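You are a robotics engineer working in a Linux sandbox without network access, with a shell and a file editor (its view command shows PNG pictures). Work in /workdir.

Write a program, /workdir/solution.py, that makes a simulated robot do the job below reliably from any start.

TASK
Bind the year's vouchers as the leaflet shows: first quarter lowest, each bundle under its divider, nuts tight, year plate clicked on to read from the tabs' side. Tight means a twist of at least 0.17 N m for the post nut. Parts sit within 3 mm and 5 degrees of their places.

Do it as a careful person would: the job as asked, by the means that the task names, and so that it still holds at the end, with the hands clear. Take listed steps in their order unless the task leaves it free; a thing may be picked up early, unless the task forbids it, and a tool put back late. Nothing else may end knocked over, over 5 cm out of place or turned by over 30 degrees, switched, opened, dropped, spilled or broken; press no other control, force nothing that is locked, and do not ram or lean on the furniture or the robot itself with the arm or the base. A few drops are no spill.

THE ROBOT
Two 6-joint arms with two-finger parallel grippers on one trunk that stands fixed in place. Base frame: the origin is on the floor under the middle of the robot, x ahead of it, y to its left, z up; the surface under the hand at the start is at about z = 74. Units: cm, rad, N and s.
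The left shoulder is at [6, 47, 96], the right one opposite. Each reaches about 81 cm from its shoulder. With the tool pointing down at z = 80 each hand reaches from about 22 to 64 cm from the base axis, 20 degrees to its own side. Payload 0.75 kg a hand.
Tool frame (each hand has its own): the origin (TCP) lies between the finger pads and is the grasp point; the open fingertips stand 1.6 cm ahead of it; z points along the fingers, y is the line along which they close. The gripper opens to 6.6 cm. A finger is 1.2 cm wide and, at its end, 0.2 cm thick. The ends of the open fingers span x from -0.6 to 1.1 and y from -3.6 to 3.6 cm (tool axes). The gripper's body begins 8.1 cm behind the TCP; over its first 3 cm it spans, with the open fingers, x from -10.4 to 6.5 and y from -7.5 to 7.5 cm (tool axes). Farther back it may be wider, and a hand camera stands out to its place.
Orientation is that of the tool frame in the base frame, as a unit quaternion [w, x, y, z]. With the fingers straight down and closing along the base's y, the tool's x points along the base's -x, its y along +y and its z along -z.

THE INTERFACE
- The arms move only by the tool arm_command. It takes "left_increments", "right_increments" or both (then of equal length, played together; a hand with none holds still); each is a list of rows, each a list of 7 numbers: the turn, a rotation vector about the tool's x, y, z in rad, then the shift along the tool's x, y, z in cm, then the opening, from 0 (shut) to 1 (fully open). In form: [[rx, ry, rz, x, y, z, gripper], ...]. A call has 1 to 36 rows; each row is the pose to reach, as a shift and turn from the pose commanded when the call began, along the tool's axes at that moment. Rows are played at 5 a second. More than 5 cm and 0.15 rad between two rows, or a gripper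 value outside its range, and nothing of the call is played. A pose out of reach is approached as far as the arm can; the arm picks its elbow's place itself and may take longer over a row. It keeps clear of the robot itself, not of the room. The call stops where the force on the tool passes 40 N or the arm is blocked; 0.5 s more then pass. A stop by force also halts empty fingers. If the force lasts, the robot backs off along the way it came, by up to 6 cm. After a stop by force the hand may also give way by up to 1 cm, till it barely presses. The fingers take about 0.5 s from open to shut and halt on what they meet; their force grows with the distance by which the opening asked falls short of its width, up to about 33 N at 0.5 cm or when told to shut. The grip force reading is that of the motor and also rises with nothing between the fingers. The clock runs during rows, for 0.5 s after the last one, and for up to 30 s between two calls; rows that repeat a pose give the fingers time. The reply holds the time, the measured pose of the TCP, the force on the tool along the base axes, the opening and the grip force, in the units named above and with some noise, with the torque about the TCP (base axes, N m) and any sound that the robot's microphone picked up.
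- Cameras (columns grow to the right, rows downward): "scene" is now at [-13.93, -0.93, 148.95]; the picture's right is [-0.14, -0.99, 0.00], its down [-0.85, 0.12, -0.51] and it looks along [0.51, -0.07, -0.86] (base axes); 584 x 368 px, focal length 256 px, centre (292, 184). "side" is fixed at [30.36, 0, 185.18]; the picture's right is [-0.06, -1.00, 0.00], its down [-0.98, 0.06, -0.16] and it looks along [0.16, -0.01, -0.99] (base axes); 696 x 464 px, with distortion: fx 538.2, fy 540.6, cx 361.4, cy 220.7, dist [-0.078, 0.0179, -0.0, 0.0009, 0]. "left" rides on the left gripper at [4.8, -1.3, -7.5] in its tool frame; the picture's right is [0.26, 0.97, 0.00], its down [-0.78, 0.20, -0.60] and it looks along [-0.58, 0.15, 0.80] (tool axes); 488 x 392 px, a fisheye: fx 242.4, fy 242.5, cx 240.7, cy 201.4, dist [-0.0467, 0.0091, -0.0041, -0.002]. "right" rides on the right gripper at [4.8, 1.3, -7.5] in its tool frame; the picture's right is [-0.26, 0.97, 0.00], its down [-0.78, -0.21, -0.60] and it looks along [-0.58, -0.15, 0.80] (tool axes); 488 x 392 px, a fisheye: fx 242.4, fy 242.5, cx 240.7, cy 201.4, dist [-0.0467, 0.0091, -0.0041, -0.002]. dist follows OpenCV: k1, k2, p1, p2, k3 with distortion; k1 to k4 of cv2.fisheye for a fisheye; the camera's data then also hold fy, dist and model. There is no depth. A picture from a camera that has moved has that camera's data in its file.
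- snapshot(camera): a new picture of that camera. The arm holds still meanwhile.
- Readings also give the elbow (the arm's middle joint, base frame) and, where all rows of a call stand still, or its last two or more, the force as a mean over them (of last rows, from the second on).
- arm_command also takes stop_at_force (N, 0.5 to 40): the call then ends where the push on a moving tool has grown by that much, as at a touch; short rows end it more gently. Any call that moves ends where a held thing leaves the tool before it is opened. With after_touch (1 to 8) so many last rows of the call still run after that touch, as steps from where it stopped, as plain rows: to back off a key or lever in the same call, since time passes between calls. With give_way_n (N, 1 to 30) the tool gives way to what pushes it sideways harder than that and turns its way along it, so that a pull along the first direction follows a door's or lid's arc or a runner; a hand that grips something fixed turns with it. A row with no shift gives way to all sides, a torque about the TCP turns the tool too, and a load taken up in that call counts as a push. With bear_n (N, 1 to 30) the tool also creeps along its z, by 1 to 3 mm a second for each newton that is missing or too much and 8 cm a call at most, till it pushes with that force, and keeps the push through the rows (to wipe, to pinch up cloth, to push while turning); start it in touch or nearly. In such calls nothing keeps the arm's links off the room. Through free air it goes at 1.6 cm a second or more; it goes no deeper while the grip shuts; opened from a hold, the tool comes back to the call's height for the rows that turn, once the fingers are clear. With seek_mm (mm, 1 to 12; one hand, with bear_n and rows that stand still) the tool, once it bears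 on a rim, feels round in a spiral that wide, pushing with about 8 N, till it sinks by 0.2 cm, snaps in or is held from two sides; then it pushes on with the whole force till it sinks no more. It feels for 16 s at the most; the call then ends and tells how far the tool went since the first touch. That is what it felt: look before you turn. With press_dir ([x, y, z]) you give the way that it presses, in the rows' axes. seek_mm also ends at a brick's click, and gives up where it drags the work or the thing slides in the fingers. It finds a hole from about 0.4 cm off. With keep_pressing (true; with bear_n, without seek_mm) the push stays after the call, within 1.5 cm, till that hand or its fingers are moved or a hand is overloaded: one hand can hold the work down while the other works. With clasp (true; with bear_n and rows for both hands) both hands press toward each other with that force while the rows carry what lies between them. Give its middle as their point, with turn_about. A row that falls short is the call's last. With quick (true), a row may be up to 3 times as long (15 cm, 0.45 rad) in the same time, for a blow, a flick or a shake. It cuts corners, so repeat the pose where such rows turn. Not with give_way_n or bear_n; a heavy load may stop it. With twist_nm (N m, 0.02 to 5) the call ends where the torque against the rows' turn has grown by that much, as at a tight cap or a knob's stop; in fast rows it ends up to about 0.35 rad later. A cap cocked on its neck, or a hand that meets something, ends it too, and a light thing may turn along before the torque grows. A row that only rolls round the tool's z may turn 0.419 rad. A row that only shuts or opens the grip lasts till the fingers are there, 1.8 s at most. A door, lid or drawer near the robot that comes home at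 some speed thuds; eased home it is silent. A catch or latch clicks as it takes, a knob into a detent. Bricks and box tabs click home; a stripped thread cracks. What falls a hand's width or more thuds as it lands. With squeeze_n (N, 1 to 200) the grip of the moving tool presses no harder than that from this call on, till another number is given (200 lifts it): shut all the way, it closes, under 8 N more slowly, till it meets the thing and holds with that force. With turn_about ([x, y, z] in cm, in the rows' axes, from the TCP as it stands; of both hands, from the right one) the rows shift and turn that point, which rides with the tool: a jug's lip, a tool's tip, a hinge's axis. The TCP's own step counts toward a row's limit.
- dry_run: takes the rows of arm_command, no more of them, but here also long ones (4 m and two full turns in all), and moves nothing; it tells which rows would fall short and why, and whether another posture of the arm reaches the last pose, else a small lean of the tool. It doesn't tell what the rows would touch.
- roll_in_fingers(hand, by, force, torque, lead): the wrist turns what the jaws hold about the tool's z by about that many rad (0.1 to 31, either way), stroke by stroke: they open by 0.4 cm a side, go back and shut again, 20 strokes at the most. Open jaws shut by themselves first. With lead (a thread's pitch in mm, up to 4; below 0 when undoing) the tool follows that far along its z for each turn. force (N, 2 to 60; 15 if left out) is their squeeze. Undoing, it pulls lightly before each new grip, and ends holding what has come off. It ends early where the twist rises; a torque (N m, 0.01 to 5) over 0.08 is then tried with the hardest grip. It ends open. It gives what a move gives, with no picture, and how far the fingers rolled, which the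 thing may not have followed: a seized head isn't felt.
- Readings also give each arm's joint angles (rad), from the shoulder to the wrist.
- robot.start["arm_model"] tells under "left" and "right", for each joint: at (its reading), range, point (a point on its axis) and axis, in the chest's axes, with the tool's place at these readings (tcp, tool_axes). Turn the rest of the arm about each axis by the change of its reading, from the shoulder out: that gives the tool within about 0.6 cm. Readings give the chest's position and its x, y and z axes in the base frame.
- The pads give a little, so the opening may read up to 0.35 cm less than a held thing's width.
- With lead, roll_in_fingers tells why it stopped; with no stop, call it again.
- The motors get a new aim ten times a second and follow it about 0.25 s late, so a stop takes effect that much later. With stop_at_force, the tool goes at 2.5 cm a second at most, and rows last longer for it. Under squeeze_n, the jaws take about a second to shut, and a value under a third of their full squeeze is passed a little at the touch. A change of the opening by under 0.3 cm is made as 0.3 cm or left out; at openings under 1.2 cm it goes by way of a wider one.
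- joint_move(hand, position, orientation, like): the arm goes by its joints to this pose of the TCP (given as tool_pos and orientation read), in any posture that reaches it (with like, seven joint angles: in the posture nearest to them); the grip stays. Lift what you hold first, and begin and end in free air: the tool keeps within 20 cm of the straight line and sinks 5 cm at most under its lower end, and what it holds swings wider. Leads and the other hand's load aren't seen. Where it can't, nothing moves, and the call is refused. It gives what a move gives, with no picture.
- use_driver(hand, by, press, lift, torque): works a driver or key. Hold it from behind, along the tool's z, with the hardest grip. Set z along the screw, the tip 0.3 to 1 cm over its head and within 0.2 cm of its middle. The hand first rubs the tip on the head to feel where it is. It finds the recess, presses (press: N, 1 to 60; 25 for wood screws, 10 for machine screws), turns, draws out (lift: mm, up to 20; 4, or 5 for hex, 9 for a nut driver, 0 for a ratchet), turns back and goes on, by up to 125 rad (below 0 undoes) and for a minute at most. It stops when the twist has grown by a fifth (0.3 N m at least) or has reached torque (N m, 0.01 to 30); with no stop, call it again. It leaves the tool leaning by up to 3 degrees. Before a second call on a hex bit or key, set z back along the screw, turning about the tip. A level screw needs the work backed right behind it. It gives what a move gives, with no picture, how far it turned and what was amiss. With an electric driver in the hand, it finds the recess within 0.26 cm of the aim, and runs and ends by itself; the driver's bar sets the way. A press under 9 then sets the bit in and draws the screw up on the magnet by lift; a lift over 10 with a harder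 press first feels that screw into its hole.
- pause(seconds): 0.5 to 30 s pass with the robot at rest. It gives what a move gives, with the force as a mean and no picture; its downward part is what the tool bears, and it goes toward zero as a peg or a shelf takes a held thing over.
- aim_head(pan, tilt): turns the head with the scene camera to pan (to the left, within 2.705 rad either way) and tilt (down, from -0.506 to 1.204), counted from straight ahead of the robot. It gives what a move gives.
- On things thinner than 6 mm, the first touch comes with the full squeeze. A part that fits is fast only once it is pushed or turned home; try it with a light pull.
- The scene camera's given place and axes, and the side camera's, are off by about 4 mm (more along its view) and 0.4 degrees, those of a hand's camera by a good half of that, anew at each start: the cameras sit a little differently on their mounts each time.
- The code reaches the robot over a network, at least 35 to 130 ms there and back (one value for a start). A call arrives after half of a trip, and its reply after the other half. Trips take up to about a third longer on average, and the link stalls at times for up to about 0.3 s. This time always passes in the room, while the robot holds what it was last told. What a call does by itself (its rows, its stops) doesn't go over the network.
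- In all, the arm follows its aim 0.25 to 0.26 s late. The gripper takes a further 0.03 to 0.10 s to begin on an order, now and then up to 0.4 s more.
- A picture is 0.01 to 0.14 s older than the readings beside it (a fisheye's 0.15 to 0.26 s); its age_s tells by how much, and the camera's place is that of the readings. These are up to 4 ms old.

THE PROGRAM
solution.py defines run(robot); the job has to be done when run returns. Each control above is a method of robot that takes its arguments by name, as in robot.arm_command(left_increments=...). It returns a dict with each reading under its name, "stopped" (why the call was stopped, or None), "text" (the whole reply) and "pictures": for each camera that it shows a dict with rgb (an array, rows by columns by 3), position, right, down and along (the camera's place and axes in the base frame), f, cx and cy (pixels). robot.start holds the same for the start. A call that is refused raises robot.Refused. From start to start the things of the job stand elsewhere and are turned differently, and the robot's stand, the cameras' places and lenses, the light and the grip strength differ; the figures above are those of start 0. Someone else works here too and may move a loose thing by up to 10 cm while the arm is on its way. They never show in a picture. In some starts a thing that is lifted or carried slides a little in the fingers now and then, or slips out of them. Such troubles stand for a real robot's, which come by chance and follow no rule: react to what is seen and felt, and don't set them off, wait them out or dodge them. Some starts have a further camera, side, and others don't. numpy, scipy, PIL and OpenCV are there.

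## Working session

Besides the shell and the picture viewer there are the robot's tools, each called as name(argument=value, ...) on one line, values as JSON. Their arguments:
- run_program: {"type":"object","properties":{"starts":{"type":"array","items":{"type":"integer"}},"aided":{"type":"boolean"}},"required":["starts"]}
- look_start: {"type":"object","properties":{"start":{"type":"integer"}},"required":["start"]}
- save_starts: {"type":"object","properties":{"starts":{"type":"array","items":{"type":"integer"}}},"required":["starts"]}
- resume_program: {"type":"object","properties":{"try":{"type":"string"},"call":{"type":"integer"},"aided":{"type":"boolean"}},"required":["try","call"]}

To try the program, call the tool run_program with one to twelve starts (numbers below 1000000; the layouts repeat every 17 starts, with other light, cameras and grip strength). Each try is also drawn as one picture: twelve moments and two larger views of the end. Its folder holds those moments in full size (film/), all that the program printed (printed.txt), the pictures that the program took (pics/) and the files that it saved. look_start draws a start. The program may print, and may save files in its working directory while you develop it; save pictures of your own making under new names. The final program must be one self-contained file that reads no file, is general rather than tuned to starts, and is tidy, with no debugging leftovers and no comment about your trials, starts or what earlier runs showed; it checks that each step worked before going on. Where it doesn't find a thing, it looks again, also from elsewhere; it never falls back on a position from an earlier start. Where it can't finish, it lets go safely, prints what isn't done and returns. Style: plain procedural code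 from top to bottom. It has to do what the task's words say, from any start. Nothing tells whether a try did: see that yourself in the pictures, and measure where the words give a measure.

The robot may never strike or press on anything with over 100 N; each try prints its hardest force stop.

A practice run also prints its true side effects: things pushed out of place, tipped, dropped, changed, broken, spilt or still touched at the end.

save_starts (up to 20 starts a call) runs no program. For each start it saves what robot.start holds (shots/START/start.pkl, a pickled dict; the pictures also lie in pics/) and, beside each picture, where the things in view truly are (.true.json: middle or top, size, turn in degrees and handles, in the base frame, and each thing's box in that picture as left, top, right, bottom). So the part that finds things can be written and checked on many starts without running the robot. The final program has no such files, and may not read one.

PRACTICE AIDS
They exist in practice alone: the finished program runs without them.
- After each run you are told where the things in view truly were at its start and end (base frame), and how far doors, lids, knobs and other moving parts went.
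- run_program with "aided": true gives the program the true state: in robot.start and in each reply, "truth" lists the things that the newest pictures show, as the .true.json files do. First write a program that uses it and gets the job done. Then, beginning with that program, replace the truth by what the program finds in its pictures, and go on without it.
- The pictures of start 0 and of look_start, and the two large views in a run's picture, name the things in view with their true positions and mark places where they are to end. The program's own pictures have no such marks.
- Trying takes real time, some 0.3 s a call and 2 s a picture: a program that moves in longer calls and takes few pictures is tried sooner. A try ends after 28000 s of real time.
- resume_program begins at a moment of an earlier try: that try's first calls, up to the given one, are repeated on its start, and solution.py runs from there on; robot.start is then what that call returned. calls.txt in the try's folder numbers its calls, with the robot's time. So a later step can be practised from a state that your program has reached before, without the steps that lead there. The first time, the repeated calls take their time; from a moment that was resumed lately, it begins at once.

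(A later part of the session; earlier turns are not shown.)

```bash
cd /workdir && wc -l src/*.py && cat src/10_head.py src/20_arm.py
```

```text
   155 src/10_head.py
   238 src/20_arm.py
   530 src/30_see.py
    86 src/35_small.py
   183 src/40_survey.py
   247 src/50_plan.py
   185 src/60_handle.py
   125 src/70_mount.py
   179 src/75_finish.py
   102 src/80_run.py
  2030 total
"""Binds the year's vouchers: stacks the parts on the binder's posts, tightens the nuts, clicks the plate on.

Poses are 4x4 matrices, in cm. A part's frame lies in the middle of its top face, with x along it and y
toward its holes. A hand's frame lies between its fingertips, with the tool's axes.
"""
import cv2
import numpy as np
from numpy.linalg import inv, norm
from scipy.ndimage import gaussian_filter1d
from scipy.spatial.transform import Rotation

HANDS = ("left", "right")
SIDE = {"left": 1, "right": -1}

# The arms: link lengths, the bend built into the upper arm, and the fingertips in the tool frame.
UPPER_ARM, FOREARM, WRIST_TO_TCP, ARM_BEND = 30.59, 30.0, 19.97, 0.1957
SHOULDER = {hand: np.array([6.0, 47.0 * SIDE[hand], 96.0]) for hand in HANDS}
REACH, SHOULDER_LIMIT = 59.95, 1.205
BACK_OFF = np.array([0.01, -0.024, -0.022, 0.0, 0.046, 0.02])
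GIVE = 0.03     # how far an arm bends unread, for each newton that it presses
FULL_OPENING = 6.6
TIP_AHEAD, TIP_NEAR, TIP_FAR = 1.6, 0.88, -0.09

# The work: heights of the table and the card rests, and each part's length, width and thickness.
TABLE, REST = 74.0, 75.2
CLEAR, LOW = 86.0, 80.0     # heights of the fingertips: over everything, and over all but the binder
STAND_EDGE, STAND_TOP, LEAFLET_WIDTH = 18.5, 79.5, 45.0
COLOURS = ("red", "yellow", "green", "blue")
SIZE = {"back": (14.6, 6.0, 0.4), "cover": (14.6, 5.8, 0.4), "bar": (11.0, 1.6, 0.5),
        "first nut": (2.5, 2.5, 1.3), "second nut": (2.5, 2.5, 1.3), "plate": (4.4, 2.0, 0.9),
        "red bundle": (14.0, 5.7, 1.1), "yellow bundle": (14.0, 5.7, 1.4),
        "green bundle": (14.0, 5.7, 1.0), "blue bundle": (14.0, 5.7, 1.3),
        **{colour + " divider": (14.0, 5.7, 0.2) for colour in COLOURS}}
LAYERS = [colour + kind for colour in COLOURS for kind in (" bundle", " divider")] + ["cover", "bar"]
NUTS = ("first nut", "second nut")
TAB_X = {"red": -5.1, "yellow": -1.7, "green": 1.7, "blue": 5.1}
POSTS = ((-3.5, 1.8), (3.5, 1.8))
POST_HEIGHT, POST_RADIUS, TIP_RADIUS, HOLE_RADIUS = 7.8, 0.29, 0.2, 0.375
DBG = []
STUD, STUD_Y, STUD_HEIGHT = (0.95, 0.31), -1.3, 0.5
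TIGHT = 0.17

# The strokes of the year's digits on the plate, and where each digit stands.
DIGITS = {"2": [(-0.29, 0.3), (-0.2, 0.43), (0, 0.49), (0.2, 0.43), (0.27, 0.27), (0.2, 0.08), (-0.2, -0.27), (-0.29, -0.48), (0.3, -0.48)],
          "0": [(0.29 * np.cos(a), 0.5 * np.sin(a) * (1 + 0.2 * np.cos(a) ** 2)) for a in np.linspace(0, 2 * np.pi, 17)],
          "6": [(0.25, 0.37), (0.05, 0.49), (-0.17, 0.42), (-0.28, 0.15), (-0.28, -0.2), (-0.18, -0.44), (0.02, -0.5), (0.22, -0.42),
                (0.3, -0.2), (0.22, 0.02), (0.03, 0.08), (-0.24, -0.04)]}
YEAR = (("2", -1.42), ("0", -0.5), ("2", 0.39), ("6", 1.3))

# Colours as log brightness, log red/green and log blue/green, less those of the table.
PALETTE = {"table": (0, 0, 0), "shade": (-0.5, 0.02, -0.03), "wood": (-0.25, 0.25, -0.22),
           "white": (0.25, -0.07, 0.14), "black": (-0.85, -0.07, 0.18),
           "maroon": (-0.84, 0.45, 0.08), "red": (-0.44, 0.83, 0.12), "yellow": (-0.1, 0.04, -0.87),
           "green": (-0.44, -0.6, -0.21), "blue": (-0.35, -0.39, 0.67)}
SHADES = list(PALETTE) + ["dark", "finger", "metal", "grey"]

# How far a fit may stray from its guess: for a part known to lie level at its height, for one too narrow
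# to show its roll, and for any other.
LEVEL = (0.002, 0.002, 2, 10, 10, 0.03)
NARROW = (0.01, 0.2, 0.2, 2, 1, 1)
LOOSE = (0.2, 0.2, 2, 10, 10, 2)

# Where each hand looks from at first: distance and bearing from the shoulder, height, twist and lean.
LOOKOUTS = ((30, 0.0, 93, 0.0, 0.0), (50, -0.15, 92, 0.3, 0.15), (55, 0.3, 90, -0.2, 0.25), (34, 0.45, 92, 0.4, 0.0),
            (53, 0.68, 92, 0.2, 0.1), (53, 1.1, 91, -0.7, 0.0), (37, 1.0, 93, -0.2, -0.1))

ROBOT = None
ARM = {}        # per hand: calibration, commanded pose, latest reading
PLACE = {}      # per part: where it was last seen
RESTS = []      # where cards lay on their rests
LEAFLET = []    # the middle of the leaflet's foot
STACK = []      # the parts that are on the binder
STRAYS = set()  # the parts that may have fallen, and so may lie any way
FLIPPED = set() # the parts that lie upside down; their frames are then on their undersides
FAILED = []     # the hands and poses with which a part could not be taken
HEARD = []      # the sounds so far
MARKS = []      # resting parts that serve to calibrate the arms, each with its sightings


class Trouble(Exception):
    """A step that did not work."""


# ---------------------------------------------------------------- geometry

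def frame(rotation=np.eye(3), position=(0, 0, 0)):
    pose = np.eye(4)
    pose[:3, :3], pose[:3, 3] = rotation, position
    return pose


def turn(axis, angle):
    c, s = np.cos(angle), np.sin(angle)
    i, j = (axis + 1) % 3, (axis + 2) % 3
    rotation = np.eye(3)
    rotation[i, i], rotation[i, j], rotation[j, i], rotation[j, j] = c, -s, s, c
    return rotation


def flat(x=0.0, y=0.0, z=0.0, yaw=0.0):
    return frame(turn(2, yaw), (x, y, z))


def from_vector(vector):
    return frame(Rotation.from_rotvec(vector[:3]).as_matrix(), vector[3:])


def to_vector(pose):
    return np.r_[Rotation.from_matrix(pose[:3, :3]).as_rotvec(), pose[:3, 3]]


def apply(pose, points):
    return np.asarray(points, float) @ pose[:3, :3].T + pose[:3, 3]


def yaw_of(pose):
    return np.arctan2(pose[1, 0] - pose[0, 1], pose[0, 0] + pose[1, 1])


def tilt_of(pose):
    return np.arccos(np.clip(pose[2, 2], -1, 1))


def levelled(pose, z=None):
    return flat(pose[0, 3], pose[1, 3], pose[2, 3] if z is None else z, yaw_of(pose))


def raised(pose, height):
    return flat(z=height) @ pose


def at_height(pose, z):
    return raised(pose, z - pose[2, 3])


def apart(a, b):
    """The distance and the angle between two poses."""
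    step = to_vector(inv(a) @ b)
    return norm(step[3:]), norm(step[:3])


def wrapped(angle):
    return (angle + np.pi) % (2 * np.pi) - np.pi


def pointing_down(yaw=0.0, lean=0.0, roll=0.0):
    """A hand that points down with its camera behind it, and leans forward about its closing line."""
    return frame(turn(2, yaw) @ turn(0, roll) @ turn(1, -lean) @ np.diag([-1.0, 1.0, -1.0]))


MIRROR = np.diag([1.0, -1.0, 1.0, 1.0])
TCP_TO_TIP = flat(z=TIP_AHEAD)
CAMERA_MOUNT = {"left": from_vector([-0.5437, -0.4186, 1.2633, 4.77, -1.265, -7.5 - TIP_AHEAD]),
                "right": from_vector([-0.4483, -0.5822, 1.7584, 4.77, 1.265, -7.5 - TIP_AHEAD])}


# ---------------------------------------------------------------- kinematics

def chain(hand, joints):
    """The fingertips' pose, and a point on each joint's axis with that axis."""
    waist = turn(2, joints[0])
    fore = waist @ turn(1, joints[1] + joints[2])
    rolled = fore @ turn(2, joints[3])
    tool = rolled @ turn(1, joints[4]) @ turn(2, joints[5])
    elbow = SHOULDER[hand] + UPPER_ARM * (waist @ turn(1, joints[1] + ARM_BEND))[:, 2]
    wrist = elbow + FOREARM * fore[:, 2]
    pivots = np.array([SHOULDER[hand], SHOULDER[hand], elbow, wrist, wrist, wrist])
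    axes = np.array([waist[:, 2], waist[:, 1], waist[:, 1], fore[:, 2], rolled[:, 1], tool[:, 2]])
    return frame(tool, wrist + (WRIST_TO_TCP + TIP_AHEAD) * tool[:, 2]), pivots, axes


def wrist_of(hand, pose):
    return pose[:3, 3] - (WRIST_TO_TCP + TIP_AHEAD) * pose[:3, 2] - SHOULDER[hand]


def solve_joints(hand, pose):
    wrist = wrist_of(hand, pose)
    waist = np.arctan2(wrist[1], wrist[0])
    bend = np.arccos(np.clip((wrist @ wrist - UPPER_ARM ** 2 - FOREARM ** 2) / (2 * UPPER_ARM * FOREARM), -1, 1))
    upper = np.arctan2(norm(wrist[:2]), wrist[2]) - np.arctan2(FOREARM * np.sin(bend), UPPER_ARM + FOREARM * np.cos(bend))
    rest = (turn(2, waist) @ turn(1, upper + bend)).T @ pose[:3, :3]
    return np.array([waist, upper - ARM_BEND, bend + ARM_BEND, np.arctan2(rest[1, 2], rest[0, 2]),
                     np.arccos(np.clip(rest[2, 2], -1, 1)), np.arctan2(rest[2, 1], -rest[2, 0])])


def base_error(hand):
    shoulder = frame(position=SHOULDER[hand])
    return shoulder @ from_vector(ARM[hand]["errors"][6:]) @ inv(shoulder)


def true_pose(hand, joints=None):
    """Where the fingertips truly are when the joints read so."""
    joints = ARM[hand]["joints"] if joints is None else joints
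    return base_error(hand) @ chain(hand, joints + ARM[hand]["errors"][:6])[0]


def joints_for(hand, pose):
    """What the joints read when the fingertips truly are at this pose."""
    joints = solve_joints(hand, inv(base_error(hand)) @ pose) - ARM[hand]["errors"][:6]
    joints[5] = wrapped(joints[5])
    return joints


def overreach(hand, pose):
    """How far the wrist would be beyond what the arm's length and the shoulder's range allow."""
    wrist = wrist_of(hand, inv(base_error(hand)) @ pose)
    radius = np.sqrt(max(REACH ** 2 - wrist[2] ** 2, 0))
    if -20 < wrist[2] < 5:
        upper = SHOULDER_LIMIT + ARM_BEND + ARM[hand]["errors"][1]
        radius = min(radius, UPPER_ARM * np.sin(upper) + np.sqrt(FOREARM ** 2 - (UPPER_ARM * np.cos(upper) - wrist[2]) ** 2))
    return norm(wrist[:2]) - radius


def reachable(hand, pose, spare=0.0):
    if overreach(hand, pose) > -spare:
        return False
    joints = joints_for(hand, pose)
    return joints[2] < 2.75 and abs(joints[3]) < 1.5 and 0.33 < joints[4] < 2.0 and abs(joints[5]) < 2.95 - 0.15 * spare


def within_reach(hand, pose):
    """The pose, drawn in toward the shoulder as far as it has to be."""
    outward = wrist_of(hand, pose)[:2]
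    return flat(*(-max(overreach(hand, pose), 0) * outward / norm(outward))) @ pose


# ---------------------------------------------------------------- motion

def take_readings(reply):
    """Notes each arm's joints, refined by the tool's pose, which is read more finely."""
    for hand in HANDS:
        w, x, y, z = reply[hand + "_orientation"]
        joints = np.delete(reply[hand + "_joint angles"], 2) * np.where([1, 0, 0, 1, 0, 1], -SIDE[hand], 1)
        tips, pivots, axes = chain(hand, joints)
        tool = tips @ inv(TCP_TO_TIP)
        miss = np.r_[(Rotation.from_quat([x, y, z, w]) * Rotation.from_matrix(tool[:3, :3].T)).as_rotvec(),
                     (reply[hand + "_tool_pos"] - tool[:3, 3]) / 6, np.zeros(6)]
        slopes = np.vstack([axes.T, np.cross(axes, tool[:3, 3] - pivots).T / 6, np.eye(6)])
        ARM[hand].update(joints=joints + np.linalg.lstsq(slopes, miss, rcond=None)[0], gap=reply[hand + "_finger_gap"],
                         force=np.array(reply[hand + "_force"]))
    HEARD.extend([str(reply["heard"])] if reply.get("heard") else [])
    return reply


def lose_aim(hand):
    """Notes that the robot has changed the commanded pose by itself."""
    ARM[hand].update(aim=ARM[hand]["joints"].copy(), aim_known=False)


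def regain_aim(hand):
    """Makes the commanded pose known again by naming it outright. The hand must be in free air."""
    arm = ARM[hand]
    tool = chain(hand, arm["joints"])[0] @ inv(TCP_TO_TIP)
    x, y, z, w = Rotation.from_matrix(tool[:3, :3]).as_quat().tolist()
    arm["aim"] = arm["joints"].copy()
    try:
        take_readings(ROBOT.joint_move(hand=hand, position=tool[:3, 3].tolist(), orientation=[w, x, y, z]))
        arm["aim_known"] = True
    except ROBOT.Refused:
        pass


def play(hand, aims, rest=2, **options):
    """Commands these joint angles one after the other. Returns the last reply."""
    arm = ARM[hand]
    aims = [np.maximum(aim, (-9, -9, ARM_BEND + 0.24, -9, -9, -9)) for aim in list(aims) + [aims[-1]] * rest]
    while aims:
        batch, aims = aims[:36], aims[36:]
        origin = inv(chain(hand, arm["aim"])[0] @ inv(TCP_TO_TIP))
        rows = [[*to_vector(origin @ chain(hand, aim)[0] @ inv(TCP_TO_TIP)).tolist(), arm["opening"]] for aim in batch]
        reply = take_readings(ROBOT.arm_command(**{hand + "_increments": rows}, **options))
        arm["aim"] = batch[-1].copy()
        if reply["stopped"] or "commanded pose" in reply["text"]:
            lose_aim(hand)
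            if reply["stopped"] and not {"seek_mm", "twist_nm"} & set(options):
                raise Trouble(f"the {hand} arm was stopped: {reply['stopped']}")
            break
    return reply


def follow(hand, path, **options):
    """Moves along these true poses, keeping the lead that the command needs over the soft joints."""
    arm = ARM[hand]
    lead = np.clip(arm["aim"] - arm["joints"], -0.05, 0.05)
    return play(hand, [joints_for(hand, within_reach(hand, pose)) + lead for pose in path], **options)


def line(start, goal, step):
    """Poses along the straight way, no farther apart than the step."""
    distance, angle = apart(start, goal)
    count = int(max(distance / step, angle / (0.04 * step))) + 1
    change = to_vector(inv(start) @ goal)
    return [start @ from_vector(change * (i + 1) / count) for i in range(count)]


def glide(hand, goal, stride=1.5):
    """Goes straight to the goal, correcting its course after each stride."""
    for pose in line(true_pose(hand), goal, stride):
        follow(hand, line(true_pose(hand), pose, 0.3 * stride))


def lower(hand, goal):
    """Glides down to the goal, and on till friction has let the hand come as low or something bears it."""
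    glide(hand, goal)
    for _ in range(3):
        if true_pose(hand)[2, 3] > goal[2, 3] + 0.12 and ARM[hand]["force"][2] < 5:
            follow(hand, line(true_pose(hand), goal, 0.2))


def settle(hand, goal, tolerance=0.1):
    """Comes down on a near goal again and again, so that friction acts alike each time, till it is met."""
    arm = ARM[hand]
    follow(hand, line(true_pose(hand), raised(goal, 1.5), 1.5) + [raised(goal, z) for z in (0.9, 0.4, 0.15, 0)])
    for attempt in range(14):
        pose = true_pose(hand)
        swing, shift = to_vector(goal @ inv(pose))[:3], goal[:3, 3] - pose[:3, 3]
        if norm(shift[:2]) + 2 * abs(swing[2]) < tolerance * (1 + attempt / 14) and abs(shift[2]) < 0.1 + tolerance / 2 and norm(swing) < 0.02:
            return
        swing[:2] *= norm(swing[:2]) > 0.012
        gain, aim = 1.0 if attempt < 2 else 0.6, chain(hand, arm["aim"])[0]
        aim = solve_joints(hand, frame(Rotation.from_rotvec(gain * swing).as_matrix() @ aim[:3, :3], aim[:3, 3] + gain * shift))
        play(hand, [aim + share * BACK_OFF for share in (0.6, 1, 1, 0.7, 0.4, 0.2, 0.1, 0)])
    if apart(true_pose(hand), goal)[0] > 0.2 + 2 * tolerance:
        raise Trouble(f"the {hand} hand does not come to its place")


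def safe_height(hand, place):
    """How high the fingertips pass this place. A load stays low, where a fall does no harm, unless the posts are near."""
    if "held" not in ARM[hand]:
        return CLEAR
    return LOW if ARM[hand]["load"] == "back" else np.interp(norm(place[:2] - PLACE["back"][:2, 3]), (17, 25), (CLEAR, LOW))


def aloft(hand, pose):
    return at_height(pose, safe_height(hand, pose[:3, 3]))


def rise(hand):
    """Goes straight up till the hand is clear of the work."""
    for _ in range(3):
        pose = true_pose(hand)
        if pose[2, 3] < aloft(hand, pose)[2, 3] - 0.7:
            follow(hand, line(pose, aloft(hand, pose), 1.0))


def travel(hand, goal):
    """Goes over everything to a goal in free air, swinging round the shoulder and keeping a load level."""
    rise(hand)
    if not ARM[hand]["aim_known"]:
        regain_aim(hand)
    start, goal = true_pose(hand), within_reach(hand, goal)
    change = joints_for(hand, goal) - ARM[hand]["joints"]
    spin = change[0] - change[5]
    spin += wrapped(yaw_of(goal @ inv(start)) - spin)
    lean = Rotation.from_matrix(start[:3, :3].T @ turn(2, -spin) @ goal[:3, :3]).as_rotvec()
    ends = [wrist_of(hand, pose) for pose in (start, goal)]
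    ends = np.array([[norm(wrist[:2]), np.arctan2(wrist[1], wrist[0]), pose[2, 3]] for wrist, pose in zip(ends, (start, goal))])
    length = norm((ends[1] - ends[0]) * [1, 75, 1]) + 22 * norm(lean)
    count = int(max(length / 2.8, (abs(spin) + norm(lean)) / 0.075)) + 3
    path = []
    for share in (1 - np.cos(np.pi * np.arange(1, count + 1) / count)) / 2:
        radius, bearing, z = ends[0] + share * (ends[1] - ends[0])
        rotation = turn(2, share * spin) @ start[:3, :3] @ Rotation.from_rotvec(share * lean).as_matrix()
        place = SHOULDER[hand] + radius * turn(2, bearing)[:, 0] + (WRIST_TO_TCP + TIP_AHEAD) * rotation[:, 2]
        path.append(frame(rotation, (place[0], place[1], max(z, safe_height(hand, place) - 1))))
    follow(hand, path)


def set_grip(hand, gap, squeeze=None):
    """Opens or shuts the fingers. Returns the gap that they come to."""
    ARM[hand]["opening"] = float(np.clip(gap / FULL_OPENING, 0, 1))
    play(hand, [ARM[hand]["aim"]], rest=5 if gap == 0 else 2, **({"squeeze_n": squeeze} if squeeze else {}))
    return ARM[hand]["gap"]


def park(hand):
    home = flat(30, 47 * SIDE[hand], 94) @ pointing_down()
    if apart(true_pose(hand), home)[0] > 4:
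        travel(hand, home)


def wake(robot):
    global ROBOT
    ROBOT = robot
    for record in (PLACE, RESTS, LEAFLET, STACK, STRAYS, FLIPPED, FAILED, HEARD, MARKS):
        record.clear()
    for hand in HANDS:
        ARM[hand] = {"errors": np.zeros(12), "mount": CAMERA_MOUNT[hand], "opening": 1.0, "table colours": [],
                     "lens": robot.start["pictures"][hand]}
    take_readings(robot.start)
    for hand in HANDS:
        lose_aim(hand)
```

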